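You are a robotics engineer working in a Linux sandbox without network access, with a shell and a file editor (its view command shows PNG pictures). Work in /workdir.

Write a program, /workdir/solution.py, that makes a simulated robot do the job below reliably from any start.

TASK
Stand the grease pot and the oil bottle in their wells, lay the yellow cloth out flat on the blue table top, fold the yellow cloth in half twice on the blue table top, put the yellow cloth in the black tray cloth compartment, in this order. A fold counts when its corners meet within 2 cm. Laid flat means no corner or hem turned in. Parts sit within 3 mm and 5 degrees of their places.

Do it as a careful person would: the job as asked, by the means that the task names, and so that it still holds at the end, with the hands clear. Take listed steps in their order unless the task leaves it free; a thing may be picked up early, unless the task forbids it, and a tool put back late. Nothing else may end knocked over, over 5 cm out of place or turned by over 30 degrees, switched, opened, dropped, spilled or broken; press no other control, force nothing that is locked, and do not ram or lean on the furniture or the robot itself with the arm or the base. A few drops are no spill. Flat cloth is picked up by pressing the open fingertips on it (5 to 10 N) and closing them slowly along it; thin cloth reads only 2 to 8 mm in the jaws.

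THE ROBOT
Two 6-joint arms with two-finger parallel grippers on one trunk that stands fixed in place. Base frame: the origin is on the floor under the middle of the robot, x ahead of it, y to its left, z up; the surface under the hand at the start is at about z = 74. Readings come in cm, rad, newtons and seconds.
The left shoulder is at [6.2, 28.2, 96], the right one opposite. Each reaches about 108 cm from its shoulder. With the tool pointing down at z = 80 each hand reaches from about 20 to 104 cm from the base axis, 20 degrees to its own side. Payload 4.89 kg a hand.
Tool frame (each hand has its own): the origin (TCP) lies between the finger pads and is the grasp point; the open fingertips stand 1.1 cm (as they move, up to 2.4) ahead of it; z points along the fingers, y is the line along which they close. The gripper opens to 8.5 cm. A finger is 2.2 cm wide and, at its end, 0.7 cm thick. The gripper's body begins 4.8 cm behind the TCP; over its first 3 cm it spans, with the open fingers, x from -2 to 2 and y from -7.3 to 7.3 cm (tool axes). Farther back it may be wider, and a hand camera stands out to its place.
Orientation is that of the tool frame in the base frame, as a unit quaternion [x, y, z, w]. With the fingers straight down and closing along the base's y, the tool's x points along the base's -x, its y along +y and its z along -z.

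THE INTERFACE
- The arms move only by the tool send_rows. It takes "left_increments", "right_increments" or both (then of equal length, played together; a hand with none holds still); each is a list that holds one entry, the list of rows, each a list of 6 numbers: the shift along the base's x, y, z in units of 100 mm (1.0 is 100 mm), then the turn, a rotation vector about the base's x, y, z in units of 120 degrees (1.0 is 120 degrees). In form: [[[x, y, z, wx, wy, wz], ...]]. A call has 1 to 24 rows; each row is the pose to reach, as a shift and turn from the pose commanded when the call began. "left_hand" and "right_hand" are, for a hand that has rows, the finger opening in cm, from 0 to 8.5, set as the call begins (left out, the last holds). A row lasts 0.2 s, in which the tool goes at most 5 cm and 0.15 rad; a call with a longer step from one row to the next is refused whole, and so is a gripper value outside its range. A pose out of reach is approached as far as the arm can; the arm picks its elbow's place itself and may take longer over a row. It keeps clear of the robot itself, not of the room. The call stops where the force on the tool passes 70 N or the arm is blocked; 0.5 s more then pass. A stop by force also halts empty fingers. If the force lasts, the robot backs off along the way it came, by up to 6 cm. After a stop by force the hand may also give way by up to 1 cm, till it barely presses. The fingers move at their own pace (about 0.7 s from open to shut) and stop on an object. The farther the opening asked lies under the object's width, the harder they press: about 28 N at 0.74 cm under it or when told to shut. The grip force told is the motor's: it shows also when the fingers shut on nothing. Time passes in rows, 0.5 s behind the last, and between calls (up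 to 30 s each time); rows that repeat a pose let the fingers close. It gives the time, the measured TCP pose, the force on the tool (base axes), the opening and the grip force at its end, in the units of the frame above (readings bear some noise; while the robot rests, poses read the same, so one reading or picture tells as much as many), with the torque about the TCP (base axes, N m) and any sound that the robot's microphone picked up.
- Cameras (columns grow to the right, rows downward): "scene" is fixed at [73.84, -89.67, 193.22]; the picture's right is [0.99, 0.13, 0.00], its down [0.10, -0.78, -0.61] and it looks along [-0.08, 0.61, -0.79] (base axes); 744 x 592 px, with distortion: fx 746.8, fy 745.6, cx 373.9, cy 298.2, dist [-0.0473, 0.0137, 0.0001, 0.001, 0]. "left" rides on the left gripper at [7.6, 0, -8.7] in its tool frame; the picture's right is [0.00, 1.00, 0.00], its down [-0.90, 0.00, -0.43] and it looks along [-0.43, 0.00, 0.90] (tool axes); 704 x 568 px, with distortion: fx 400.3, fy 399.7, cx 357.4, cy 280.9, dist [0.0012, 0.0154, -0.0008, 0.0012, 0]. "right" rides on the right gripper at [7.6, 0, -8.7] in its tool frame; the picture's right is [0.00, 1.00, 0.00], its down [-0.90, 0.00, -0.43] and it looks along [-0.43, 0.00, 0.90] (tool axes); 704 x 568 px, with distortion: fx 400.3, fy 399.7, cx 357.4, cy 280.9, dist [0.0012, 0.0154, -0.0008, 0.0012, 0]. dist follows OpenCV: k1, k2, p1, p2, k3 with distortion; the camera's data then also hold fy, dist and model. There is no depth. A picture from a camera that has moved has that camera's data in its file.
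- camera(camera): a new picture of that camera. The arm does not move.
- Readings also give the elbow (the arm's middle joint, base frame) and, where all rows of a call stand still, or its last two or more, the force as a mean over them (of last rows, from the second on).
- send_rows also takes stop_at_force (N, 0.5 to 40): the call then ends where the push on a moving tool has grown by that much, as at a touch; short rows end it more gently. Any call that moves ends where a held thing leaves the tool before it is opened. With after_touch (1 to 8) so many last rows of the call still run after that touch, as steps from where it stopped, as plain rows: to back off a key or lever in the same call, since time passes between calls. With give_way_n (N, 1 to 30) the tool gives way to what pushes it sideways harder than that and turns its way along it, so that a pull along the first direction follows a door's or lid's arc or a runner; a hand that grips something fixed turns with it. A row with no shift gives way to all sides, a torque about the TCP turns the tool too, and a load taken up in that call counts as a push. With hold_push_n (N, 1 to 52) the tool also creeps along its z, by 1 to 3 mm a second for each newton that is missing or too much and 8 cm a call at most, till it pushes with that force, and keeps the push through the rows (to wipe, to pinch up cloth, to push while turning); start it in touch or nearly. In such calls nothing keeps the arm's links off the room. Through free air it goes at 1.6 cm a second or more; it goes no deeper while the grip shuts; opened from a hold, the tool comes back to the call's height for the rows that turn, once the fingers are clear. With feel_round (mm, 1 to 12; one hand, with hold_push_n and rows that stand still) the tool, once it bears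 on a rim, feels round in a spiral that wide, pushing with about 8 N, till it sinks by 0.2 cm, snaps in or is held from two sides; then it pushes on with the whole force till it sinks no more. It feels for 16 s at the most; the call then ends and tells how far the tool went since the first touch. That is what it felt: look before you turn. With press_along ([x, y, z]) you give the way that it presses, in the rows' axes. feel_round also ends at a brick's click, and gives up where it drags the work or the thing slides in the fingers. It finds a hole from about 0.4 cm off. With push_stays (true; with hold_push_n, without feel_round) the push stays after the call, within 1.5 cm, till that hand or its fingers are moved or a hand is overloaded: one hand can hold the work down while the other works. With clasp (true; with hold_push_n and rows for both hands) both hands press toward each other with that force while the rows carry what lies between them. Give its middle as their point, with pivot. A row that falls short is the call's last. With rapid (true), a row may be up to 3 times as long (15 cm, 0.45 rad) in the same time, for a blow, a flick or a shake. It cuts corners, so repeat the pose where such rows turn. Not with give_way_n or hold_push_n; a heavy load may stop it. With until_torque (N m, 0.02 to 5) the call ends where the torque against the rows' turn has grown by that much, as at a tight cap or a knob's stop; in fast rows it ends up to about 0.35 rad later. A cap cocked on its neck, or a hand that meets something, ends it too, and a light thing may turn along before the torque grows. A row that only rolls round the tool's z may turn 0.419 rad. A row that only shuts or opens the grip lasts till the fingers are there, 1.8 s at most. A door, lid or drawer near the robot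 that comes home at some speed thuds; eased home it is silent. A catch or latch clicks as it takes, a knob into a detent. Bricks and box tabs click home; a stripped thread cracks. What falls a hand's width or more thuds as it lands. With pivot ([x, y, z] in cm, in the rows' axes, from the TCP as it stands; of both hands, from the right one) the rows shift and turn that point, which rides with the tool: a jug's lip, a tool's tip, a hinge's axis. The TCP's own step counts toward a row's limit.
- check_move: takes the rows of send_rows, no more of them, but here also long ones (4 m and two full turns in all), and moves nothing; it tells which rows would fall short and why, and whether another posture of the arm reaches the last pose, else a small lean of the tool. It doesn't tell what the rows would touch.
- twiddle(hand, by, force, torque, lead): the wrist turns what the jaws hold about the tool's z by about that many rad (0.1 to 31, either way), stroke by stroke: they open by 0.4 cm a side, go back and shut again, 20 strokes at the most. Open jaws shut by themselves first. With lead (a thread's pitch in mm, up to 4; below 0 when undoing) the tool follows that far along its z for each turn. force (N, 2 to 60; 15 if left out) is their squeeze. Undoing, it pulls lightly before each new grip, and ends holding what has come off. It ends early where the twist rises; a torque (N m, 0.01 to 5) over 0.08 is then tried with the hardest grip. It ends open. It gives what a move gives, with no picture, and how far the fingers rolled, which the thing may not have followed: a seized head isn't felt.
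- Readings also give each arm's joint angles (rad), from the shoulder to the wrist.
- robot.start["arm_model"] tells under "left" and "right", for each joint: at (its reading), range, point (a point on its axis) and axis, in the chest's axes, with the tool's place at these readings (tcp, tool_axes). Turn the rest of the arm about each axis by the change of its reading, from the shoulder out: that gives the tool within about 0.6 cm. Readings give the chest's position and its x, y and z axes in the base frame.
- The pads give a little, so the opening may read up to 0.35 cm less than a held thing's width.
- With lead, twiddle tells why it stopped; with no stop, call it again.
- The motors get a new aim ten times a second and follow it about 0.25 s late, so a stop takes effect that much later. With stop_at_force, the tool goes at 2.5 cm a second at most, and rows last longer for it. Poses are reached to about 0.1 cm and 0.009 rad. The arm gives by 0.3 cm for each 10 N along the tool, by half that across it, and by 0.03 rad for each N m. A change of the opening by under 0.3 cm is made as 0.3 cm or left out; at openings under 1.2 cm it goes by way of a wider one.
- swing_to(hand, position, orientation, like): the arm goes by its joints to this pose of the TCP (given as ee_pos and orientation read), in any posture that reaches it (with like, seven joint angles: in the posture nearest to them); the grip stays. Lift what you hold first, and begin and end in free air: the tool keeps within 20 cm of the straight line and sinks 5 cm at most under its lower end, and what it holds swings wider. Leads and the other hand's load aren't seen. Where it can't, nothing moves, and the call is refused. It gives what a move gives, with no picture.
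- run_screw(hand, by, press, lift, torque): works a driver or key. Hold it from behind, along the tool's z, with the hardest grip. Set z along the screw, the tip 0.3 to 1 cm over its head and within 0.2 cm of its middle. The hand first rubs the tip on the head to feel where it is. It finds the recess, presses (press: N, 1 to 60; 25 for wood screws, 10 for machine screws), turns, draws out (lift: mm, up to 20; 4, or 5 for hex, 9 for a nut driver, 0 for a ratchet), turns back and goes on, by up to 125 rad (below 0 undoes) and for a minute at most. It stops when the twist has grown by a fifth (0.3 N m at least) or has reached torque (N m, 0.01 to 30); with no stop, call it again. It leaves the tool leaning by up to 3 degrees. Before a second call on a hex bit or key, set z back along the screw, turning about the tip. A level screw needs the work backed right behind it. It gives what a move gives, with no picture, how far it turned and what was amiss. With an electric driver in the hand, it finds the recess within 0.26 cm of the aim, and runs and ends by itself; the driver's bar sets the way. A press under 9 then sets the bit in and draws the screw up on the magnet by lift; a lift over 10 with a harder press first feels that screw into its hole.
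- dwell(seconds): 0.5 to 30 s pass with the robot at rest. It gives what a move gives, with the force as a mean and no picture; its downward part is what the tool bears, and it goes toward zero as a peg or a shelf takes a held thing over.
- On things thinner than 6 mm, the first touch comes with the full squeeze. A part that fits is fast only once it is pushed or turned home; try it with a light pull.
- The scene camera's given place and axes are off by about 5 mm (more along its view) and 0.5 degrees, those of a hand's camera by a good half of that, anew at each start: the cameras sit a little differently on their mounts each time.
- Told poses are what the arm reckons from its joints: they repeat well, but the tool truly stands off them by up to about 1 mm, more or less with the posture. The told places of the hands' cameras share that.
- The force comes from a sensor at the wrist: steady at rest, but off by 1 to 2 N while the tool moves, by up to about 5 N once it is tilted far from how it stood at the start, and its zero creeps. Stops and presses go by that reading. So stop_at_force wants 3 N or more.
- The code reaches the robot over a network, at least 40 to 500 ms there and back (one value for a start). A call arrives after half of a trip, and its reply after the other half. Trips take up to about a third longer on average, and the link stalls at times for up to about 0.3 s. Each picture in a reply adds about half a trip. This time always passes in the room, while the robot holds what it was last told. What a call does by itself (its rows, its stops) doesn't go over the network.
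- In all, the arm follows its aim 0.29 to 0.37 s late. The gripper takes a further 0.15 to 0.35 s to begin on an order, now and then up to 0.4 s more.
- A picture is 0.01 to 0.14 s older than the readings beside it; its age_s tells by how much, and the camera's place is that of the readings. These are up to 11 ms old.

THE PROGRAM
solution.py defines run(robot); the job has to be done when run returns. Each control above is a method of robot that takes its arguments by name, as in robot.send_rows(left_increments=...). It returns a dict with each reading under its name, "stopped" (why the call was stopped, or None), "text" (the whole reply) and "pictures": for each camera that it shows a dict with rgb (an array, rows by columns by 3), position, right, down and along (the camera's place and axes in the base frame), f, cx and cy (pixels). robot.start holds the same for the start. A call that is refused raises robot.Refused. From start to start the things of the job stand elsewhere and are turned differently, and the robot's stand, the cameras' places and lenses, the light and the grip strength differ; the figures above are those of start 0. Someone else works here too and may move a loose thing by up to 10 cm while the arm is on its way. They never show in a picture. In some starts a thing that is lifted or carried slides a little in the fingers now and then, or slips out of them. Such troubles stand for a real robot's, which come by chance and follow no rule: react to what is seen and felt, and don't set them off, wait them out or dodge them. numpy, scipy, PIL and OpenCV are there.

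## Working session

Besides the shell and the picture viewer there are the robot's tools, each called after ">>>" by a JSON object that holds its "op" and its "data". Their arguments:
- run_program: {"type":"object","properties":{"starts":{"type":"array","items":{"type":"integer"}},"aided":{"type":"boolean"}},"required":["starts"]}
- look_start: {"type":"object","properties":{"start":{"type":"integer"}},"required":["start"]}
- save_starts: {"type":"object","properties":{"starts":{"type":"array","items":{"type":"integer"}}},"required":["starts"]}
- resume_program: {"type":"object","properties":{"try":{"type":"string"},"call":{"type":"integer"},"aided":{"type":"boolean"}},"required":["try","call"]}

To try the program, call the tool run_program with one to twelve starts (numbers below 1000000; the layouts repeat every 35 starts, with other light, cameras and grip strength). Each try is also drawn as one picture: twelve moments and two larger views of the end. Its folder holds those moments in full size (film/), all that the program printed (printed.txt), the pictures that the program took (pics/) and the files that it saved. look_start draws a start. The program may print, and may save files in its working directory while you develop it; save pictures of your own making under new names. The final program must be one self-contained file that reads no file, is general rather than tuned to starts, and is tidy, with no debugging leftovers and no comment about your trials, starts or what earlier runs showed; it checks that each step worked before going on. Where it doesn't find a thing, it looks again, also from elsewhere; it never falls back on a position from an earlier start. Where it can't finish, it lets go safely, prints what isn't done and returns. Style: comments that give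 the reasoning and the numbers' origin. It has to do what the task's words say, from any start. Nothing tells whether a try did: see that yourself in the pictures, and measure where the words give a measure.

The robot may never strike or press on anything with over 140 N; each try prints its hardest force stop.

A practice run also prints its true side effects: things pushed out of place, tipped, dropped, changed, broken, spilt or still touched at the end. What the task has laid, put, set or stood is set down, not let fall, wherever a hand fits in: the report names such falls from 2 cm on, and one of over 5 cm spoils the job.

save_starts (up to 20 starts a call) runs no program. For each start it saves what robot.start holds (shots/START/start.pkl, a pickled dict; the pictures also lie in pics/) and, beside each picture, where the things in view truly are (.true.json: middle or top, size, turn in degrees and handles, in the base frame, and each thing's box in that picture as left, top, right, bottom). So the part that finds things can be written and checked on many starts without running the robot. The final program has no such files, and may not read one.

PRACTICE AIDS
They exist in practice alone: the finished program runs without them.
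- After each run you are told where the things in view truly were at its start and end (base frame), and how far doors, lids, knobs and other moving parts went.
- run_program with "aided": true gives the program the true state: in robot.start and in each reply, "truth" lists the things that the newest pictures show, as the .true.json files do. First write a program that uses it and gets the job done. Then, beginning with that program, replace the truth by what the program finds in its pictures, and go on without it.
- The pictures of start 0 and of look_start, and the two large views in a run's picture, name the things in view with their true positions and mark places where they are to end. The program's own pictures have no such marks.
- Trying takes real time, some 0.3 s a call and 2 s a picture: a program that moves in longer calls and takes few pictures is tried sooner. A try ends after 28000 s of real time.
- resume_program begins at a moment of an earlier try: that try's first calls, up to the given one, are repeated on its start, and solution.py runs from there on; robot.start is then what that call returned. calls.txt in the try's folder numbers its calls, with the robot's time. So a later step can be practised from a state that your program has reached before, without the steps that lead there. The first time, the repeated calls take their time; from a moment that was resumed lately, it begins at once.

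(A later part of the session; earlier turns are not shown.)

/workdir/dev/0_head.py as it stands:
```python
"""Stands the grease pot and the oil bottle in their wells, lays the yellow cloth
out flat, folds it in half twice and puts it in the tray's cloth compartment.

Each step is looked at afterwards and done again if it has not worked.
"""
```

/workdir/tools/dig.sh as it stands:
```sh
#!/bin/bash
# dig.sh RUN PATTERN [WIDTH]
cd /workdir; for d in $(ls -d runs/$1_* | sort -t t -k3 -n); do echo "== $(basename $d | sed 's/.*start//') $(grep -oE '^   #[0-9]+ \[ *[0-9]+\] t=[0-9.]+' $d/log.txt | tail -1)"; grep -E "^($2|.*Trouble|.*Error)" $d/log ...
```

>>> {"op": "run_program", "data": {"starts": [700,701,703,705,706,711,712,724,725,733,702,704], "aided": true}}

```text
start 700: the program ran to its end; ended at 1493 s after 739 calls; force stops 0; side effects: none; picture: runs/055_start700/film.png
truly, at the start (base frame, cm): grease pot middle [77.4, 27.9, 76.7], turned -50.0 degrees; oil bottle middle [69.3, 19.3, 78.2], turned 151.0 degrees; yellow cloth middle [59.3, -0.4, 76.1], its own corners [[68.7, -2.6, 74.4], [59.7, 1.5, 74.1], [52.6, 11.4, 75.2], [59.2, -12.0, 74.1]], 30% lying open; blue table top top [64.8, -1.3, 74.0], turned 90.0 degrees; black tray cloth compartment top [52.0, 22.2, 74.4], turned 90.0 degrees; black tray middle [48.8, 22.2, 75.5], turned -90.0 degrees; red tape gun middle [50.2, 54.4, 76.9], turned 10.0 degrees
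truly, at the end (base frame, cm): grease pot middle [37.8, 24.0, 77.1], turned -54.0 degrees; oil bottle middle [37.8, 18.2, 78.6], turned 122.0 degrees; yellow cloth middle [52.0, 22.7, 74.9], its own corners [[44.7, 15.3, 75.2], [44.3, 15.6, 75.3], [44.1, 15.5, 75.0], [44.8, 15.1, 75.5]], 25% lying open; blue table top top [64.8, -1.3, 74.0], turned 90.0 degrees; black tray cloth compartment top [52.1, 22.3, 74.4], turned 90.0 degrees; red tape gun middle [50.2, 54.4, 76.9], turned 10.0 degrees
Attempt 1 at the cloth has failed: the corners of a fold do not meet.
The job is done.

start 701: the program ran to its end; ended at 1568 s after 782 calls; force stops 0; side effects: none; picture: runs/055_start701/film.png
truly, at the start (base frame, cm): grease pot middle [65.4, 21.1, 76.7], turned 43.0 degrees; oil bottle middle [62.7, 14.0, 78.2], turned -33.0 degrees; yellow cloth middle [46.7, -20.1, 76.3], its own corners [[54.6, -27.6, 74.1], [48.2, -17.4, 74.1], [51.0, -11.0, 74.1], [36.1, -27.6, 74.1]], 24% lying open; blue table top top [54.8, -11.3, 74.0], turned 90.0 degrees; black tray cloth compartment top [42.0, 12.2, 74.4], turned 90.0 degrees; thumb nut middle [64.0, -58.5, 76.3], turned -90.0 degrees; copper choke middle [56.5, -58.5, 75.8], turned -90.0 degrees; copper choke middle [49.5, -58.5, 75.8], turned -90.0 degrees; red tape gun middle [40.2, 44.4, 76.9], turned 10.0 degrees; thumb nut middle [64.0, -64.5, 76.3], turned -90.0 degrees; label feeder middle [61.9, 62.0, 77.7], turned -90.0 degrees; motor parts board middle [57.0, -68.0, 75.3], turned -90.0 degrees; black tray middle [38.8, 12.2, 75.5], turned -90.0 degrees
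truly, at the end (base frame, cm): grease pot middle [27.7, 14.1, 77.1], turned 56.0 degrees; oil bottle middle [27.7, 8.2, 78.6], turned -29.0 degrees; yellow cloth middle [42.0, 12.7, 74.9], its own corners [[34.3, 5.3, 75.1], [34.5, 5.3, 74.5], [34.7, 5.3, 74.6], [34.5, 5.0, 75.1]], 26% lying open; blue table top top [54.8, -11.3, 74.0], turned 90.0 degrees; black tray cloth compartment top [42.1, 12.3, 74.4], turned 90.0 degrees; red tape gun middle [40.2, 44.4, 76.9], turned 10.0 degrees; copper choke middle [49.5, -58.5, 75.8], turned -90.0 degrees; order label middle [59.3, 62.0, 81.5], turned -90.0 degrees; brown carton right bottom flap middle [28.3, 65.0, 74.5], turned to -0.0 degrees (shut 90.0, open 0.0); brown carton back bottom flap middle [27.9, 68.0, 75.1], turned to 0.0 degrees (shut 90.0, open 0.0); brush clip middle [49.5, -64.7, 75.5], turned -90.0 degrees; brown carton right top flap middle [45.3, 65.0, 74.5], turned to -0.0 degrees (shut 90.0, open 0.0); brown carton back top flap middle [45.7, 68.0, 75.1], turned to 0.0 degrees (shut 90.0, open 0.0); copper choke middle [56.5, -58.5, 75.8], turned -90.0 degrees
truly, parts that move: brown carton right wall turns from 90 (shut) to 0 (open) degrees: 2 at the start, 2 to 2 on the way, 2 at the end; brown carton back wall turns from 90 (shut) to 0 (open) degrees: 178 at the start, 178 to 178 on the way, 178 at the end; brown carton right bottom flap turns from 90 (shut) to 0 (open) degrees: -0 at the start, -0 to -0 on the way, -0 at the end; brown carton back bottom flap turns from 90 (shut) to 0 (open) degrees: 0 at the start, 0 to 0 on the way, 0 at the end; brown carton back top flap turns from 90 (shut) to 0 (open) degrees: 0 at the start, 0 to 0 on the way, 0 at the end; brown carton right top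 flap turns from 90 (shut) to 0 (open) degrees: -0 at the start, -0 to -0 on the way, -0 at the end
Attempt 1 at the cloth has failed: the corners of a fold do not meet.
The job is done.

start 703: the program ran to its end; ended at 1019 s after 617 calls; force stops 0; side effects: none; picture: runs/055_start703/film.png
truly, at the start (base frame, cm): grease pot middle [82.9, 14.1, 76.7], turned 87.0 degrees; oil bottle middle [78.2, 3.1, 78.2], turned -61.0 degrees; yellow cloth middle [59.3, -8.5, 76.2], its own corners [[68.5, -11.3, 74.5], [59.0, -7.9, 74.1], [52.9, 1.4, 76.3], [59.2, -20.3, 74.1]], 27% lying open; blue table top top [69.8, -11.3, 74.0], turned 90.0 degrees; black tray cloth compartment top [57.0, 12.2, 74.4], turned 90.0 degrees; red tape gun middle [55.2, 44.4, 76.9], turned 10.0 degrees; black tray middle [53.8, 12.2, 75.5], turned -90.0 degrees; order label middle [74.3, 62.0, 81.5], turned -90.0 degrees; label feeder middle [76.9, 62.0, 77.7], turned -90.0 degrees; brown carton right top flap middle [60.3, 65.0, 74.5], turned to -0.0 degrees (shut 90.0, open 0.0); copper choke middle [64.5, -58.5, 75.8], turned -90.0 degrees; brown carton back top flap middle [60.7, 68.0, 75.1], turned to 0.0 degrees (shut 90.0, open 0.0); brown carton right wall middle [51.8, 65.0, 74.5], turned to 2.0 degrees (shut 90.0, open 0.0)
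truly, at the end (base frame, cm): grease pot middle [42.8, 14.0, 77.1], turned 82.0 degrees; oil bottle middle [42.7, 8.3, 78.6], turned -65.0 degrees; yellow cloth middle [48.6, -30.7, 74.4], its own corners [[40.4, -38.4, 75.1], [40.9, -38.6, 74.9], [40.5, -38.9, 74.2], [51.0, -24.9, 75.8]], 27% lying open; blue table top top [69.8, -11.3, 74.0], turned 90.0 degrees; black tray cloth compartment top [57.1, 12.2, 74.4], turned 90.0 degrees; brown carton right bottom flap middle [43.3, 65.0, 74.5], turned to -0.0 degrees (shut 90.0, open 0.0); brown carton back bottom flap middle [42.9, 68.0, 75.1], turned to 0.0 degrees (shut 90.0, open 0.0); red tape gun middle [55.2, 44.4, 76.9], turned 10.0 degrees
truly, parts that move: brown carton right top flap turns from 90 (shut) to 0 (open) degrees: -0 at the start, -0 to -0 on the way, -0 at the end; brown carton back top flap turns from 90 (shut) to 0 (open) degrees: 0 at the start, 0 to 0 on the way, 0 at the end; brown carton right wall turns from 90 (shut) to 0 (open) degrees: 2 at the start, 2 to 2 on the way, 2 at the end; brown carton right bottom flap turns from 90 (shut) to 0 (open) degrees: -0 at the start, -0 to -0 on the way, -0 at the end; brown carton back bottom flap turns from 90 (shut) to 0 (open) degrees: 0 at the start, 0 to 0 on the way, 0 at the end
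Attempt 1 at the cloth has failed: the corners of a fold do not meet.
Attempt 2 at the cloth has failed: the corners of a fold do not meet.
Not done: fold the cloth twice; put the cloth in its compartment.

start 705: the program ran to its end; ended at 810 s after 453 calls; force stops 0; side effects: none; picture: runs/055_start705/film.png
truly, at the start (base frame, cm): grease pot middle [95.0, 15.4, 76.7], turned 84.0 degrees; oil bottle middle [85.5, 17.2, 78.2], turned 25.0 degrees; yellow cloth middle [66.2, -10.7, 76.1], its own corners [[75.9, -11.7, 74.6], [66.2, -9.1, 74.1], [66.3, -3.9, 75.5], [64.4, -23.3, 74.1]], 26% lying open; blue table top top [74.8, -11.3, 74.0], turned 90.0 degrees; black tray cloth compartment top [62.0, 12.2, 74.4], turned 90.0 degrees; black tray middle [58.8, 12.2, 75.5], turned -90.0 degrees; red tape gun middle [60.2, 44.4, 76.9], turned 10.0 degrees; copper choke middle [69.5, -58.5, 75.8], turned -90.0 degrees; copper choke middle [76.5, -58.5, 75.8], turned -90.0 degrees
truly, at the end (base frame, cm): grease pot middle [47.6, 13.9, 77.1], turned 56.0 degrees; oil bottle middle [47.7, 8.2, 78.6], turned 14.0 degrees; yellow cloth middle [61.6, 11.6, 74.8], its own corners [[53.7, 4.3, 74.5], [54.2, 4.6, 75.5], [54.0, 4.6, 75.1], [54.8, 5.0, 74.6]], 25% lying open; blue table top top [74.8, -11.3, 74.0], turned 90.0 degrees; black tray cloth compartment top [62.0, 12.2, 74.4], turned 90.0 degrees
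truly, parts that move: brown carton right bottom flap turns from 90 (shut) to 0 (open) degrees: -0 at the start, -0 to -0 on the way, -0 at the end; brown carton back bottom flap turns from 90 (shut) to 0 (open) degrees: 0 at the start, 0 to 0 on the way, 0 at the end
The job is done.

start 706: the program ran to its end; ended at 1539 s after 720 calls; force stops 0; side effects: none; picture: runs/055_start706/film.png
truly, at the start (base frame, cm): grease pot middle [68.5, 34.6, 76.7], turned -163.0 degrees; oil bottle middle [62.9, 15.2, 78.2], turned -131.0 degrees; yellow cloth middle [54.5, -0.6, 76.3], its own corners [[62.7, -4.2, 74.4], [55.3, 0.9, 74.1], [57.4, 8.7, 75.5], [47.2, -11.5, 74.1]], 24% lying open; blue table top top [59.8, 3.7, 74.0], turned 90.0 degrees; red tape gun middle [45.2, 59.4, 76.9], turned 10.0 degrees; order label middle [64.3, 77.0, 81.5], turned -90.0 degrees; label feeder middle [66.9, 77.0, 77.7], turned -90.0 degrees; black tray middle [43.8, 27.2, 75.5], turned -90.0 degrees; brown carton right top flap middle [50.3, 80.0, 74.5], turned to -0.0 degrees (shut 90.0, open 0.0); brown carton back top flap middle [50.7, 83.0, 75.1], turned to 0.0 degrees (shut 90.0, open 0.0); copper choke middle [54.5, -43.5, 75.8], turned -90.0 degrees; copper choke middle [61.5, -43.5, 75.8], turned -90.0 degrees
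truly, at the end (base frame, cm): grease pot middle [32.6, 29.1, 77.1], turned -166.0 degrees; oil bottle middle [32.6, 23.3, 78.6], turned 172.0 degrees; yellow cloth middle [46.6, 27.4, 74.9], its own corners [[39.6, 19.2, 75.9], [39.2, 21.1, 76.3], [39.1, 19.3, 74.5], [39.0, 20.2, 75.0]], 25% lying open; blue table top top [59.8, 3.7, 74.0], turned 90.0 degrees; black tray cloth compartment top [47.0, 27.3, 74.4], turned 90.0 degrees; red tape gun middle [45.2, 59.4, 76.9], turned 10.0 degrees; brush clip middle [54.5, -49.7, 75.5], turned -90.0 degrees; motor bearing middle [54.5, -56.0, 75.3], turned -90.0 degrees; copper choke middle [54.5, -43.5, 75.8], turned -90.0 degrees; motor bearing middle [54.5, -62.0, 75.3], turned -90.0 degrees
truly, parts that move: brown carton right top flap turns from 90 (shut) to 0 (open) degrees: -0 at the start, -0 to -0 on the way, -0 at the end; brown carton back top flap turns from 90 (shut) to 0 (open) degrees: 0 at the start, 0 to 0 on the way, 0 at the end
The job is done.

start 711: the program ran to its end; ended at 549 s after 327 calls; force stops 0; side effects: none; picture: runs/055_start711/film.png
truly, at the start (base frame, cm): grease pot middle [67.3, 18.1, 76.7], turned 108.0 degrees; oil bottle middle [72.5, 3.3, 78.2], turned 86.0 degrees; yellow cloth middle [48.1, -2.5, 76.3], its own corners [[56.7, -6.7, 74.3], [48.3, -1.7, 74.1], [49.0, 3.0, 75.7], [45.9, -14.2, 74.1]], 24% lying open; blue table top top [59.8, -6.3, 74.0], turned 90.0 degrees; black tray middle [43.8, 17.2, 75.5], turned -90.0 degrees; red tape gun middle [45.2, 49.4, 76.9], turned 10.0 degrees
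truly, at the end (base frame, cm): grease pot middle [32.8, 19.2, 77.1], turned 111.0 degrees; oil bottle middle [32.8, 13.3, 78.6], turned 83.0 degrees; yellow cloth middle [47.1, 17.7, 75.0], its own corners [[39.7, 10.0, 74.7], [40.5, 10.4, 74.8], [40.3, 10.5, 75.5], [40.2, 10.3, 74.5]], 24% lying open; blue table top top [59.8, -6.3, 74.0], turned 90.0 degrees; black tray cloth compartment top [47.1, 17.4, 74.4], turned 90.0 degrees; red tape gun middle [45.2, 49.4, 76.9], turned 10.0 degrees; copper choke middle [54.5, -53.5, 75.8], turned -90.0 degrees; brown carton right bottom flap middle [33.3, 70.0, 74.5], turned to -0.0 degrees (shut 90.0, open 0.0); brush clip middle [54.5, -59.7, 75.5], turned -90.0 degrees; brown carton right wall middle [41.8, 70.0, 74.5], turned to 2.0 degrees (shut 90.0, open 0.0); brown carton back bottom flap middle [32.9, 73.0, 75.1], turned to 0.0 degrees (shut 90.0, open 0.0)
truly, parts that move: brown carton right bottom flap turns from 90 (shut) to 0 (open) degrees: -0 at the start, -0 to -0 on the way, -0 at the end; brown carton right wall turns from 90 (shut) to 0 (open) degrees: 2 at the start, 2 to 2 on the way, 2 at the end; brown carton back bottom flap turns from 90 (shut) to 0 (open) degrees: 0 at the start, 0 to 0 on the way, 0 at the end
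The job is done.

start 712: the program ran to its end; ended at 833 s after 509 calls; force stops 0; side effects: none; picture: runs/055_start712/film.png
truly, at the start (base frame, cm): grease pot middle [90.8, 20.4, 76.7], turned 110.0 degrees; oil bottle middle [85.9, 14.0, 78.2], turned 37.0 degrees; yellow cloth middle [67.2, -6.3, 76.2], its own corners [[75.8, -10.6, 74.6], [67.9, -4.8, 74.1], [66.8, 4.8, 74.1], [61.2, -16.2, 74.1]], 26% lying open; blue table top top [69.8, -6.3, 74.0], turned 90.0 degrees; black tray cloth compartment top [57.0, 17.2, 74.4], turned 90.0 degrees; black tray middle [53.8, 17.2, 75.5], turned -90.0 degrees; red tape gun middle [55.2, 49.4, 76.9], turned 10.0 degrees; copper choke middle [64.5, -53.5, 75.8], turned -90.0 degrees; copper choke middle [71.5, -53.5, 75.8], turned -90.0 degrees; thumb nut middle [79.0, -53.5, 76.3], turned -90.0 degrees
truly, at the end (base frame, cm): grease pot middle [42.8, 19.0, 77.1], turned 114.0 degrees; oil bottle middle [42.8, 13.3, 78.6], turned 41.0 degrees; yellow cloth middle [56.7, 17.5, 74.9], its own corners [[49.6, 12.5, 74.7], [49.6, 9.9, 74.5], [49.5, 10.1, 76.1], [49.1, 10.2, 74.5]], 25% lying open; blue table top top [69.8, -6.3, 74.0], turned 90.0 degrees; black tray cloth compartment top [57.1, 17.2, 74.4], turned 90.0 degrees; red tape gun middle [55.2, 49.4, 76.9], turned 10.0 degrees
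truly, parts that move: brown carton right bottom flap turns from 90 (shut) to 0 (open) degrees: -0 at the start, -0 to -0 on the way, -0 at the end
The job is done.

start 724: the program ran to its end; ended at 2794 s after 1657 calls; force stops 0; side effects: none; picture: runs/055_start724/film.png
truly, at the start (base frame, cm): grease pot middle [84.0, 0.8, 76.7], turned -2.0 degrees; oil bottle middle [82.9, -14.8, 78.2], turned 90.0 degrees; yellow cloth middle [63.5, -35.8, 76.2], its own corners [[70.8, -41.0, 74.3], [63.4, -35.2, 74.1], [66.4, -31.0, 76.7], [58.2, -46.9, 74.1]], 25% lying open; blue table top top [74.8, -31.3, 74.0], turned 90.0 degrees; black tray cloth compartment top [62.1, -7.8, 74.4], turned 90.0 degrees; red tape gun middle [60.2, 24.4, 76.9], turned 10.0 degrees; black tray middle [58.8, -7.8, 75.5], turned -90.0 degrees
truly, at the end (base frame, cm): grease pot middle [47.7, -5.9, 77.1], turned 2.0 degrees; oil bottle middle [47.8, -11.7, 78.6], turned 93.0 degrees; yellow cloth middle [62.1, -8.3, 75.0], its own corners [[59.4, -15.9, 74.8], [60.7, -16.3, 75.0], [55.0, -15.6, 74.9], [54.5, -15.4, 75.1]], 25% lying open; blue table top top [74.8, -31.3, 74.0], turned 90.0 degrees; black tray cloth compartment top [62.1, -7.7, 74.4], turned 90.0 degrees; brown carton back bottom flap middle [47.9, 48.0, 75.1], turned to 0.0 degrees (shut 90.0, open 0.0); brown carton right bottom flap middle [48.3, 45.0, 74.5], turned to -0.0 degrees (shut 90.0, open 0.0); brown carton left bottom flap middle [48.3, 67.0, 74.8], turned to 0.0 degrees (shut 90.0, open 0.0)
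truly, parts that move: brown carton back bottom flap turns from 90 (shut) to 0 (open) degrees: 0 at the start, 0 to 0 on the way, 0 at the end; brown carton right bottom flap turns from 90 (shut) to 0 (open) degrees: -0 at the start, -0 to -0 on the way, -0 at the end; brown carton left bottom flap turns from 90 (shut) to 0 (open) degrees: 0 at the start, 0 to 0 on the way, 0 at the end; brown carton front bottom flap turns from 90 (shut) to 0 (open) degrees: 0 at the start, 0 to 0 on the way, 0 at the end; brown carton right wall turns from 90 (shut) to 0 (open) degrees: 2 at the start, 2 to 2 on the way, 2 at the end
The job is done.

start 725: the program ran to its end; ended at 1253 s after 733 calls; force stops 0; side effects: none; picture: runs/055_start725/film.png
truly, at the start (base frame, cm): grease pot middle [70.3, -22.7, 76.7], turned -179.0 degrees; oil bottle middle [68.0, 1.1, 78.2], turned -7.0 degrees; yellow cloth middle [45.7, -32.2, 76.1], its own corners [[56.3, -33.5, 74.1], [44.7, -30.7, 74.1], [42.1, -21.6, 74.9], [45.5, -44.5, 74.1]], 26% lying open; blue table top top [54.8, -31.3, 74.0], turned 90.0 degrees; black tray cloth compartment top [42.1, -7.8, 74.4], turned 90.0 degrees; black tray middle [38.8, -7.8, 75.5], turned -90.0 degrees; copper choke middle [49.5, -78.5, 75.8], turned -90.0 degrees; copper choke middle [56.5, -78.5, 75.8], turned -90.0 degrees; red tape gun middle [40.2, 24.4, 76.9], turned 10.0 degrees; thumb nut middle [64.0, -78.5, 76.3], turned -90.0 degrees
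truly, at the end (base frame, cm): yellow cloth middle [41.8, -7.2, 75.2], its own corners [[34.4, -13.2, 74.7], [34.4, -15.3, 74.8], [34.1, -15.1, 74.8], [34.4, -13.7, 74.5]], 24% lying open; blue table top top [54.8, -31.3, 74.0], turned 90.0 degrees; black tray cloth compartment top [41.9, -7.5, 74.4], turned 89.0 degrees; brown carton back wall middle [36.8, 48.0, 75.1], turned to 178.0 degrees (shut 90.0, open 0.0); brown carton back bottom flap middle [27.9, 48.0, 75.1], turned to 0.0 degrees (shut 90.0, open 0.0); brown carton right wall middle [36.8, 45.0, 74.5], turned to 2.0 degrees (shut 90.0, open 0.0); brown carton back top flap middle [45.7, 48.0, 75.1], turned to 0.0 degrees (shut 90.0, open 0.0); brown carton right bottom flap middle [28.3, 45.0, 74.5], turned to -0.0 degrees (shut 90.0, open 0.0); order label middle [59.3, 42.0, 81.5], turned -90.0 degrees; brown carton left wall middle [36.8, 67.0, 74.8], turned to 2.0 degrees (shut 90.0, open 0.0); brown carton front bottom flap middle [27.9, 64.0, 74.2], turned to 0.0 degrees (shut 90.0, open 0.0); brown carton left top flap middle [45.3, 67.0, 74.8], turned to 0.0 degrees (shut 90.0, open 0.0)
truly, parts that move: brown carton back wall turns from 90 (shut) to 0 (open) degrees: 178 at the start, 178 to 178 on the way, 178 at the end; brown carton back bottom flap turns from 90 (shut) to 0 (open) degrees: 0 at the start, 0 to 0 on the way, 0 at the end; brown carton right wall turns from 90 (shut) to 0 (open) degrees: 2 at the start, 2 to 2 on the way, 2 at the end; brown carton back top flap turns from 90 (shut) to 0 (open) degrees: 0 at the start, 0 to 0 on the way, 0 at the end; brown carton right bottom flap turns from 90 (shut) to 0 (open) degrees: -0 at the start, -0 to -0 on the way, -0 at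 the end; brown carton left wall turns from 90 (shut) to 0 (open) degrees: 2 at the start, 2 to 2 on the way, 2 at the end; brown carton front bottom flap turns from 90 (shut) to 0 (open) degrees: 0 at the start, 0 to 0 on the way, 0 at the end; brown carton left bottom flap turns from 90 (shut) to 0 (open) degrees: 0 at the start, 0 to 0 on the way, 0 at the end
Attempt 1 at the cloth has failed: the cloth does not come to lie folded in its compartment.
The job is done.

start 733: the program ran to its end; ended at 1967 s after 989 calls; force stops 0; side effects: none; picture: runs/055_start733/film.png
truly, at the start (base frame, cm): grease pot middle [92.5, 10.7, 76.7], turned -43.0 degrees; oil bottle middle [92.2, 21.5, 78.2], turned 82.0 degrees; yellow cloth middle [67.7, 2.1, 76.1], its own corners [[76.9, 1.8, 74.2], [66.9, 3.4, 74.1], [64.4, 12.5, 74.1], [66.8, -10.4, 74.1]], 26% lying open; blue table top top [79.8, 3.7, 74.0], turned 90.0 degrees; black tray cloth compartment top [67.0, 27.2, 74.4], turned 90.0 degrees; red tape gun middle [65.2, 59.4, 76.9], turned 10.0 degrees; black tray middle [63.8, 27.2, 75.5], turned -90.0 degrees
truly, at the end (base frame, cm): grease pot middle [53.6, 27.5, 77.1], turned -40.0 degrees; oil bottle middle [53.8, 21.7, 78.6], turned 73.0 degrees; yellow cloth middle [58.6, -19.6, 74.6], its own corners [[51.8, -28.3, 74.6], [51.7, -27.4, 74.1], [51.5, -26.3, 74.1], [52.9, -22.8, 74.2]], 25% lying open; blue table top top [79.8, 3.7, 74.0], turned 90.0 degrees; black tray cloth compartment top [68.1, 26.0, 74.4], turned 91.0 degrees
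truly, parts that move: brown carton right wall turns from 90 (shut) to 0 (open) degrees: 2 at the start, 2 to 2 on the way, 2 at the end
Attempt 1 at the cloth has failed: the cloth does not come to lie folded in its compartment.
Attempt 2 at the cloth has failed: the cloth does not come to lie folded in its compartment.
Not done: put the cloth in its compartment.

start 702: the program ran to its end; ended at 820 s after 402 calls; force stops 0; side effects: none; picture: runs/055_start702/film.png
truly, at the start (base frame, cm): grease pot middle [66.8, 8.3, 76.7], turned 87.0 degrees; oil bottle middle [67.5, 16.1, 78.2], turned 106.0 degrees; yellow cloth middle [50.1, -7.8, 75.9], its own corners [[59.5, -8.3, 74.1], [49.8, -6.9, 74.1], [48.3, 2.7, 75.3], [47.6, -21.0, 74.1]], 27% lying open; blue table top top [54.8, -1.3, 74.0], turned 90.0 degrees; black tray cloth compartment top [42.0, 22.2, 74.4], turned 90.0 degrees; black tray middle [38.8, 22.2, 75.5], turned -90.0 degrees; thumb nut middle [64.0, -48.5, 76.3], turned -90.0 degrees; copper choke middle [56.5, -48.5, 75.8], turned -90.0 degrees
truly, at the end (base frame, cm): grease pot middle [27.8, 24.1, 77.1], turned 83.0 degrees; oil bottle middle [27.9, 18.2, 78.6], turned 103.0 degrees; yellow cloth middle [55.4, -11.9, 74.6], its own corners [[70.7, -6.9, 74.8], [46.8, 4.9, 75.3], [46.2, -26.3, 75.2], [48.3, -26.4, 75.4]], 58% lying open; blue table top top [54.8, -1.3, 74.0], turned 90.0 degrees; black tray cloth compartment top [42.2, 22.5, 74.4], turned 91.0 degrees; red tape gun middle [40.2, 54.4, 76.9], turned 10.0 degrees; copper choke middle [49.5, -48.5, 75.8], turned -90.0 degrees; brush clip middle [49.5, -54.7, 75.5], turned -90.0 degrees; motor bearing middle [49.5, -61.0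, 75.3], turned -90.0 degrees; copper choke middle [56.5, -48.5, 75.8], turned -90.0 degrees; motor bearing middle [49.5, -67.0, 75.3], turned -90.0 degrees; motor brush middle [56.5, -54.7, 75.7], turned -90.0 degrees
Attempt 1 at the cloth has failed: the cloth does not come to lie folded in its compartment.
Attempt 2 at the cloth has failed: the corners of a fold do not meet.
Not done: fold the cloth twice; put the cloth in its compartment.

start 704: the program ran to its end; ended at 1429 s after 749 calls; force stops 0; side effects: none; picture: runs/055_start704/film.png
truly, at the start (base frame, cm): grease pot middle [59.0, 25.7, 76.7], turned -156.0 degrees; oil bottle middle [63.6, 17.4, 78.2], turned -92.0 degrees; yellow cloth middle [51.9, -3.8, 76.0], its own corners [[62.3, -6.4, 74.1], [51.1, -2.3, 74.1], [50.5, 7.0, 78.1], [47.9, -15.6, 74.1]], 25% lying open; blue table top top [54.8, -1.3, 74.0], turned 90.0 degrees; black tray cloth compartment top [42.0, 22.2, 74.4], turned 90.0 degrees; copper choke middle [49.5, -48.5, 75.8], turned -90.0 degrees; copper choke middle [56.5, -48.5, 75.8], turned -90.0 degrees; thumb nut middle [64.0, -48.5, 76.3], turned -90.0 degrees; black tray middle [38.8, 22.2, 75.5], turned -90.0 degrees
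truly, at the end (base frame, cm): grease pot middle [27.9, 24.2, 77.1], turned 157.0 degrees; oil bottle middle [28.1, 18.4, 78.6], turned -86.0 degrees; yellow cloth middle [42.4, 22.9, 75.2], its own corners [[34.7, 13.9, 74.5], [37.2, 15.0, 75.7], [35.4, 16.3, 74.5], [35.7, 16.2, 74.6]], 23% lying open; blue table top top [54.8, -1.3, 74.0], turned 90.0 degrees; black tray cloth compartment top [42.4, 22.8, 74.4], turned 92.0 degrees; red tape gun middle [40.2, 54.4, 76.9], turned 10.0 degrees; copper choke middle [49.5, -48.5, 75.8], turned -90.0 degrees; brush clip middle [49.5, -54.7, 75.5], turned -90.0 degrees; motor bearing middle [49.5, -61.0, 75.3], turned -90.0 degrees; copper choke middle [56.5, -48.5, 75.8], turned -90.0 degrees; motor bearing middle [49.5, -67.0, 75.3], turned -90.0 degrees; motor brush middle [56.5, -54.7, 75.7], turned -90.0 degrees
Attempt 1 at the cloth has failed: the cloth does not come to lie folded in its compartment.
The job is done.
```

```bash
cd /workdir; tools/dig.sh 055 "FOLD1 smoothed|STACK (smoothed|drawn|end)|WEDGED|Attempt|IN TRAY" 150 | sed -E 's/STACK //; s/\), \(/ /g; s/, / /g; s/Attempt.*failed: /FAIL /' | cut -c1-120
```

```text
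== 700    #739 [ 2876] t=1492.7
FOLD1 smoothed2 T-B [-0.6 -0.2  1.3] [0.1 0.6 1.4] z [0.4 0.2]
smoothed4 3d 15.3 xy 15.3 [(3 [-2.7 -2.8 0.9] 2 [-1.4 -3.9 0.6] 1 [5.3 9.8 0.8] 0 [-1.2 -3.2 0.0])]
FAIL the corners of a fold do not meet.
FOLD1 smoothed2 T-B [ 0.1 -0.2  0.2] [0.5 0.  0.4] z [0.  0.7]
smoothed4 3d 0.9 xy 0.6 [(1 [-0.0 0.2 0.9] 0 [0.0 -0.1 1.0] 3 [0.2 -0.2 1.3] 2 [-0.2 0.1 0.6])]
WEDGED 0.85 0.38 37.1
drawn 3d 1.2 xy 0.7 [(1 [-0.1 -0.0 1.5] 0 [0.1 -0.0 1.7] 3 [0.2 0.2 2.1] 2 [-0.4 -0.1 1.1])]
IN TRAY [-8.2 -7.6] [8.8 8.6]
end 3d 0.9 xy 0.8 [(1 [-0.2 0.2 1.2] 0 [0.2 -0.1 1.1] 3 [0.3 -0.3 1.4] 2 [-0.4 0.1 0.9])]
== 701    #782 [ 3181] t=1567.7
FOLD1 smoothed2 T-B [0.6 0.2 0.2] [0.5 1.6 0.2] z [1.1 0. ]
smoothed4 3d 3.3 xy 3.1 [(3 [0.6 2.0 0.1] 2 [0.1 -1.1 0.0] 1 [-0.2 -1.0 1.3] 0 [-0.5 0.0 0.0])]
smoothed4 3d 7.2 xy 7.2 [(3 [0.7 3.2 0.1] 2 [-0.8 -0.9 0.0] 1 [0.7 -4.0 0.9] 0 [-0.6 1.7 0.0])]
FAIL the corners of a fold do not meet.
FOLD1 smoothed2 T-B [ 0.2 -0.5  0.5] [0.3 0.1 0.1] z [0.4 0.2]
smoothed4 3d 1.2 xy 1.0 [(2 [0.0 0.4 0.2] 3 [0.3 -0.6 0.6] 0 [0.0 -0.1 0.6] 1 [-0.3 0.2 0.0])]
WEDGED 0.85 0.41 24.9
drawn 3d 1.3 xy 0.7 [(2 [0.2 -0.0 0.6] 3 [0.0 -0.2 1.6] 0 [-0.2 0.4 1.7] 1 [-0.1 -0.1 0.5])]
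IN TRAY [-7.9 -7.7] [8.6 8.6]
end 3d 0.7 xy 0.4 [(2 [0.2 0.1 0.5] 3 [0.0 -0.2 1.0] 0 [-0.2 0.1 1.0] 1 [0.0 0.1 0.4])]
== 702    #402 [ 1596] t=819.6
FOLD1 smoothed2 T-B [ 0.5 -0.1  0.4] [-0.7  0.9  0. ] z [0. 0.]
smoothed4 3d 2.1 xy 1.7 [(0 [-0.2 0.1 0.0] 1 [-0.1 -0.7 1.1] 2 [0.0 1.0 1.6] 3 [0.2 -0.4 0.0])]
WEDGED 0.85 0.84 34.7
drawn 3d 5.6 xy 5.6 [(0 [0.5 -1.2 1.8] 1 [1.1 -1.0 1.8] 2 [-2.4 3.4 1.5] 3 [0.8 -1.2 1.5])]
IN TRAY [ -8.6 -10.8] [10.2  7.9]
end 3d 5.6 xy 5.6 [(0 [0.5 -1.2 1.8] 1 [1.1 -1.0 1.8] 2 [-2.4 3.4 1.5] 3 [0.8 -1.2 1.5])]
FAIL the cloth does not come to lie folded in its compartment.
FAIL the corners of a fold do not meet.
== 703    #617 [ 1984] t=1019.4
FOLD1 smoothed2 T-B [ 0.6 -0.6  0. ] [ 1.   0.2 -0.8] z [1.1 1. ]
smoothed4 3d 4.0 xy 4.0 [(3 [-0.6 1.5 0.2] 2 [1.2 -1.2 0.0] 1 [0.9 -1.7 0.6] 0 [-1.6 1.4 0.9])]
FAIL the corners of a fold do not meet.
FOLD1 smoothed2 T-B [0.1 0.3 0. ] [0.4 0.4 0.7] z [0.1 0.2]
smoothed4 3d 17.6 xy 17.5 [(1 [-2.3 -3.4 0.8] 0 [-2.8 -3.2 1.0] 3 [7.8 10.3 1.7] 2 [-2.7 -3.7 0.1])]
FAIL the corners of a fold do not meet.
== 704    #749 [ 3155] t=1429.0
FOLD1 smoothed2 T-B [ 0.7 -0.2  1.1] [ 0.4 -0.1  0.2] z [0.1 1.2]
smoothed4 3d 2.2 xy 2.2 [(0 [-0.3 0.3 0.5] 3 [0.4 -1.4 0.0] 2 [0.3 0.3 0.6] 1 [-0.4 0.6 0.5])]
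smoothed4 3d 2.0 xy 1.9 [(0 [-0.2 0.4 0.5] 3 [-0.0 -1.3 0.0] 2 [0.6 0.4 0.6] 1 [-0.2 0.6 0.4])]
smoothed4 3d 1.8 xy 1.7 [(0 [-0.4 0.4 0.6] 3 [-0.2 -1.1 0.0] 2 [0.6 0.1 0.5] 1 [-0.0 0.6 0.4])]
WEDGED 0.85 0.39 42.8
drawn 3d 2.8 xy 2.7 [(0 [-0.3 0.8 1.0] 3 [0.5 -1.5 0.4] 2 [0.2 -0.2 1.2] 1 [-0.5 1.0 1.0])]
IN TRAY [-8.3 -9.3] [8.7 8.5]
end 3d 3.0 xy 3.0 [(0 [-0.4 1.0 0.9] 3 [0.5 -1.6 0.4] 2 [0.4 -0.4 1.1] 1 [-0.6 1.2 0.9])]
FAIL the cloth does not come to lie folded in its compartment.
FOLD1 smoothed2 T-B [-1.7 -0.4  0. ] [0.  0.4 0.2] z [0.1 0.1]
smoothed4 3d 3.0 xy 2.6 [(3 [-0.2 0.6 0.2] 0 [-0.9 -1.2 0.0] 1 [1.3 0.2 1.5] 2 [-0.3 0.5 0.0])]
smoothed4 3d 2.7 xy 2.2 [(3 [0.1 0.7 0.0] 0 [-0.8 -1.1 0.0] 1 [1.3 -0.5 1.6] 2 [-0.4 0.8 0.0])]
WEDGED 0.85 0.76 13.3
drawn 3d 2.9 xy 2.5 [(3 [0.0 0.8 0.6] 0 [-1.0 -1.3 0.4] 1 [1.3 -0.2 1.7] 2 [-0.3 0.8 0.4])]
IN TRAY [-8.2 -8.8] [9.  7.6]
end 3d 3.0 xy 2.7 [(3 [-0.0 0.8 0.5] 0 [-1.0 -1.5 0.4] 1 [1.5 -0.4 1.6] 2 [-0.4 0.9 0.4])]
== 705    #453 [ 1406] t=809.8
FOLD1 smoothed2 T-B [-0.2 -0.1  0.7] [0.5 1.3 0.1] z [0.  0.1]
smoothed4 3d 1.4 xy 1.4 [(3 [0.7 0.4 0.1] 2 [-0.0 -0.3 0.6] 1 [0.1 -0.1 1.3] 0 [-0.6 0.0 0.5])]
WEDGED 0.85 0.71 23.6
drawn 3d 1.8 xy 1.1 [(3 [0.4 0.3 0.5] 2 [-0.0 -0.1 1.5] 1 [0.2 0.2 2.0] 0 [-0.5 -0.3 0.4])]
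IN TRAY [-8.5 -8.5] [7.9 7.8]
end 3d 1.3 xy 1.3 [(3 [0.6 0.4 0.5] 2 [-0.2 -0.0 1.0] 1 [0.0 -0.0 1.4] 0 [-0.5 -0.3 0.4])]
== 706    #720 [ 2657] t=1538.5
FOLD1 smoothed2 T-B [0.1 1.1 1.3] [0.6 0.1 0.6] z [0.  0.2]
smoothed4 3d 2.1 xy 1.3 [(3 [-0.3 0.4 0.6] 0 [0.3 -0.6 1.6] 1 [0.2 0.7 1.8] 2 [-0.2 -0.4 0.0])]
WEDGED 0.85 0.43 9.2
drawn 3d 2.9 xy 2.4 [(3 [-0.3 0.1 1.0] 0 [0.3 -0.4 2.0] 1 [0.1 1.3 2.2] 2 [-0.1 -1.1 0.6])]
IN TRAY [-8.1 -8.2] [8.3 8.1]
end 3d 2.5 xy 1.9 [(3 [-0.2 0.2 0.9] 0 [0.4 -0.8 1.8] 1 [-0.0 1.2 2.2] 2 [-0.1 -0.6 0.4])]
== 711    #327 [  993] t=548.5
FOLD1 smoothed2 T-B [-0.5 -0.2  1.3] [-0.7  0.1  1.2] z [0.1 0. ]
smoothed4 3d 1.8 xy 1.1 [(0 [-0.6 0.0 0.2] 1 [0.0 -0.4 1.2] 2 [0.5 0.0 1.6] 3 [0.1 0.2 0.0])]
WEDGED 0.85 0.73 9.7
drawn 3d 1.9 xy 1.2 [(0 [-0.5 -0.3 0.6] 1 [0.2 -0.5 1.6] 2 [0.1 0.7 2.1] 3 [0.0 -0.1 0.4])]
IN TRAY [-8.2 -7.6] [9.1 8.8]
end 3d 1.1 xy 0.9 [(0 [-0.5 -0.3 0.6] 1 [0.3 0.1 0.7] 2 [0.1 0.2 1.4] 3 [0.0 0.0 0.4])]
== 712    #509 [ 1621] t=833.4
FOLD1 smoothed2 T-B [ 0.5 -0.7  1.5] [0.2 2.1 0.2] z [0. 0.]
smoothed4 3d 2.6 xy 2.3 [(0 [0.0 1.6 0.1] 1 [0.2 -0.7 0.1] 2 [0.1 -0.4 1.7] 3 [-0.3 -0.6 0.0])]
WEDGED 0.8 0.35 35.4
drawn 3d 2.7 xy 2.2 [(0 [0.2 1.2 0.5] 1 [0.1 -0.7 1.0] 2 [-0.1 0.6 2.6] 3 [-0.2 -1.0 0.4])]
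IN TRAY [-8.1 -7.5] [8.3 8.7]
end 3d 2.8 xy 2.6 [(0 [0.2 1.8 0.6] 1 [0.2 -0.8 0.4] 2 [0.1 -0.6 2.0] 3 [-0.3 -0.5 0.4])]
== 724    #1657 [ 4297] t=2794.0
FOLD1 smoothed2 T-B [4.9 0.6 0. ] [ 3.8  0.7 -0.5] z [0.7 0.9]
smoothed4 3d 6.7 xy 6.7 [(0 [1.7 0.6 0.3] 1 [3.6 -0.2 0.4] 2 [-2.1 -0.8 0.1] 3 [-3.1 0.3 0.7])]
WEDGED 0.75 0.8 32.1
drawn 3d 6.2 xy 6.2 [(0 [1.9 -0.1 0.7] 1 [3.3 -0.5 1.0] 2 [-2.5 0.5 1.0] 3 [-2.9 0.1 1.0])]
IN TRAY [-8.  -9.3] [9.  8.1]
end 3d 6.3 xy 6.3 [(0 [2.0 -0.1 0.7] 1 [3.3 -0.5 0.9] 2 [-2.4 0.2 0.8] 3 [-2.9 0.4 1.0])]
== 725    #733 [ 2532] t=1252.8
FOLD1 smoothed2 T-B [0.3 0.1 0. ] [0.4 0.4 0.7] z [0.7 0.6]
smoothed4 3d 2.7 xy 2.7 [(3 [-0.1 1.2 0.6] 0 [-0.1 -1.5 0.2] 1 [0.2 -0.6 1.2] 2 [-0.1 1.0 0.3])]
WEDGED 0.85 0.88 21.0
drawn 3d 2.7 xy 2.7 [(3 [-0.0 0.9 0.9] 0 [0.2 -1.8 0.5] 1 [-0.0 0.0 1.9] 2 [-0.1 0.9 0.7])]
IN TRAY [-7.9 -9.9] [8.5 7.7]
end 3d 2.7 xy 2.7 [(3 [-0.0 0.9 0.9] 0 [0.2 -1.8 0.5] 1 [-0.0 0.0 1.9] 2 [-0.1 0.9 0.7])]
FAIL the cloth does not come to lie folded in its compartment.
FOLD1 smoothed2 T-B [0.5 0.2 0.1] [0.  0.4 0.3] z [1.1 0.6]
smoothed4 3d 1.8 xy 1.7 [(0 [-0.0 1.0 0.3] 1 [0.1 -0.8 0.6] 2 [-0.0 -0.8 0.8] 3 [-0.0 0.5 0.1])]
WEDGED 0.85 0.83 8.1
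drawn 3d 1.6 xy 1.4 [(0 [0.0 0.8 0.6] 1 [0.1 -0.6 1.4] 2 [-0.2 -0.4 1.4] 3 [0.0 0.2 0.4])]
IN TRAY [-7.8 -8. ] [8.8 7.2]
end 3d 2.1 xy 2.1 [(0 [0.1 1.1 0.6] 1 [0.1 -1.0 0.7] 2 [-0.2 -0.8 0.7] 3 [0.1 0.6 0.4])]
== 733    #989 [ 3513] t=1966.8
FOLD1 smoothed2 T-B [0.5 0.1 1.1] [0.  0.  0.5] z [0.  0.5]
smoothed4 3d 2.3 xy 1.8 [(0 [-0.3 -0.6 0.5] 1 [0.3 0.5 1.6] 2 [0.3 1.0 1.9] 3 [-0.2 -0.8 0.4])]
smoothed4 3d 1.4 xy 0.9 [(0 [-0.3 -0.2 0.4] 1 [0.3 0.2 1.0] 2 [0.3 0.3 1.4] 3 [-0.2 -0.4 0.3])]
WEDGED 0.85 0.0 25.7
WEDGED 0.85 0.75 22.3
drawn 3d 2.5 xy 2.1 [(0 [-0.2 -0.3 0.9] 1 [0.3 0.0 1.7] 2 [-0.3 1.1 2.0] 3 [0.1 -1.0 0.8])]
IN TRAY [-8.9 -7.1] [7.7 8.6]
end 3d 3.0 xy 1.8 [(0 [-0.4 0.3 0.5] 1 [0.4 0.2 2.9] 2 [0.0 0.7 3.0] 3 [-0.1 -1.1 0.6])]
FAIL the cloth does not come to lie folded in its compartment.
FOLD1 smoothed2 T-B [ 1.2 -0.2  0.3] [-1.  -2.5  0.6] z [0.5 0. ]
FOLD1 smoothed2 T-B [ 0.7 -0.2  0.7] [-0.7 -2.7  0.4] z [0.4 0. ]
smoothed4 3d 3.7 xy 3.5 [(2 [-0.2 -0.6 0.0] 1 [0.1 -1.2 1.1] 0 [-0.2 -0.5 1.7] 3 [0.2 2.2 0.0])]
smoothed4 3d 4.9 xy 4.7 [(2 [-0.5 -0.4 0.0] 1 [-0.1 -1.3 0.5] 0 [0.1 -1.5 1.4] 3 [0.7 3.2 0.1])]
smoothed4 3d 5.7 xy 5.7 [(2 [-0.5 -0.1 0.0] 1 [-0.3 -1.2 0.0] 0 [-0.1 -2.2 0.5] 3 [0.9 3.4 0.1])]
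WEDGED 0.85 0.0 25.1
WEDGED 0.85 0.0 28.0
WEDGED 0.85 0.0 25.9
FAIL the cloth does not come to lie folded in its compartment.
```

```bash
cd /workdir; ls; wc -l dev/*.py; cat build.sh; cat tools/dig.sh
```

```text
build.sh
dev
pics
runs
shots
solution.py
start0
tmp
tools
     5 dev/0_head.py
   257 dev/a_core.py
   137 dev/b_vision.py
   224 dev/c_bench.py
   297 dev/d_parts.py
    78 dev/dbg.py
    32 dev/e1.py
    38 dev/e10.py
    37 dev/e11.py
    43 dev/e12.py
    47 dev/e13.py
    22 dev/e14.py
    10 dev/e15.py
    53 dev/e16.py
    11 dev/e17.py
    19 dev/e18.py
    65 dev/e19.py
    29 dev/e2.py
    10 dev/e20.py
    15 dev/e3.py
    25 dev/e4.py
    15 dev/e5.py
    49 dev/e6.py
    98 dev/e7.py
    42 dev/e8.py
    59 dev/e9.py
   555 dev/e_cloth.py
    74 dev/explib.py
   260 dev/f_fold.py
     5 dev/r1.py
    20 dev/r10.py
     6 dev/r11.py
     5 dev/r12.py
     9 dev/r13.py
    35 dev/r2.py
    21 dev/r3.py
    24 dev/r4.py
    14 dev/r5.py
    24 dev/r6.py
    18 dev/r7.py
    21 dev/r8.py
    23 dev/r9.py
     3 dev/t_all.py
    10 dev/t_flat.py
     8 dev/t_parts.py
    46 dev/x2.py
   212 dev/x_common.py
    62 dev/x_more.py
    63 dev/x_new.py
    19 dev/x_vis.py
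    62 dev/z_main.py
  3316 total
#!/bin/bash
# build.sh MAIN : development build;  build.sh final : the program itself
cd /workdir
if [ "$1" = final ]; then
  cat dev/0_head.py dev/a_core.py dev/b_vision.py dev/c_bench.py dev/d_parts.py dev/e_cloth.py dev/f_fold.py dev/z_main.py | grep -v '# DEV$' > solution.py
else
  cat dev/0_head.py dev/a_core.py dev/b_vision.py dev/c_bench.py dev/d_parts.py dev/e_cloth.py dev/f_fold.py dev/z_main.py dev/dbg.py "$@" > solution.py
fi
python3 tools/names.py; python3 -c "compile(open('/workdir/solution.py').read(),'s','exec')"
#!/bin/bash
# dig.sh RUN PATTERN [WIDTH]
cd /workdir; for d in $(ls -d runs/$1_* | sort -t t -k3 -n); do echo "== $(basename $d | sed 's/.*start//') $(grep -oE '^   #[0-9]+ \[ *[0-9]+\] t=[0-9.]+' $d/log.txt | tail -1)"; grep -E "^($2|.*Trouble|.*Error)" $d/log.txt | grep -v "raise " | cut -c1-${3:-140}; done
```

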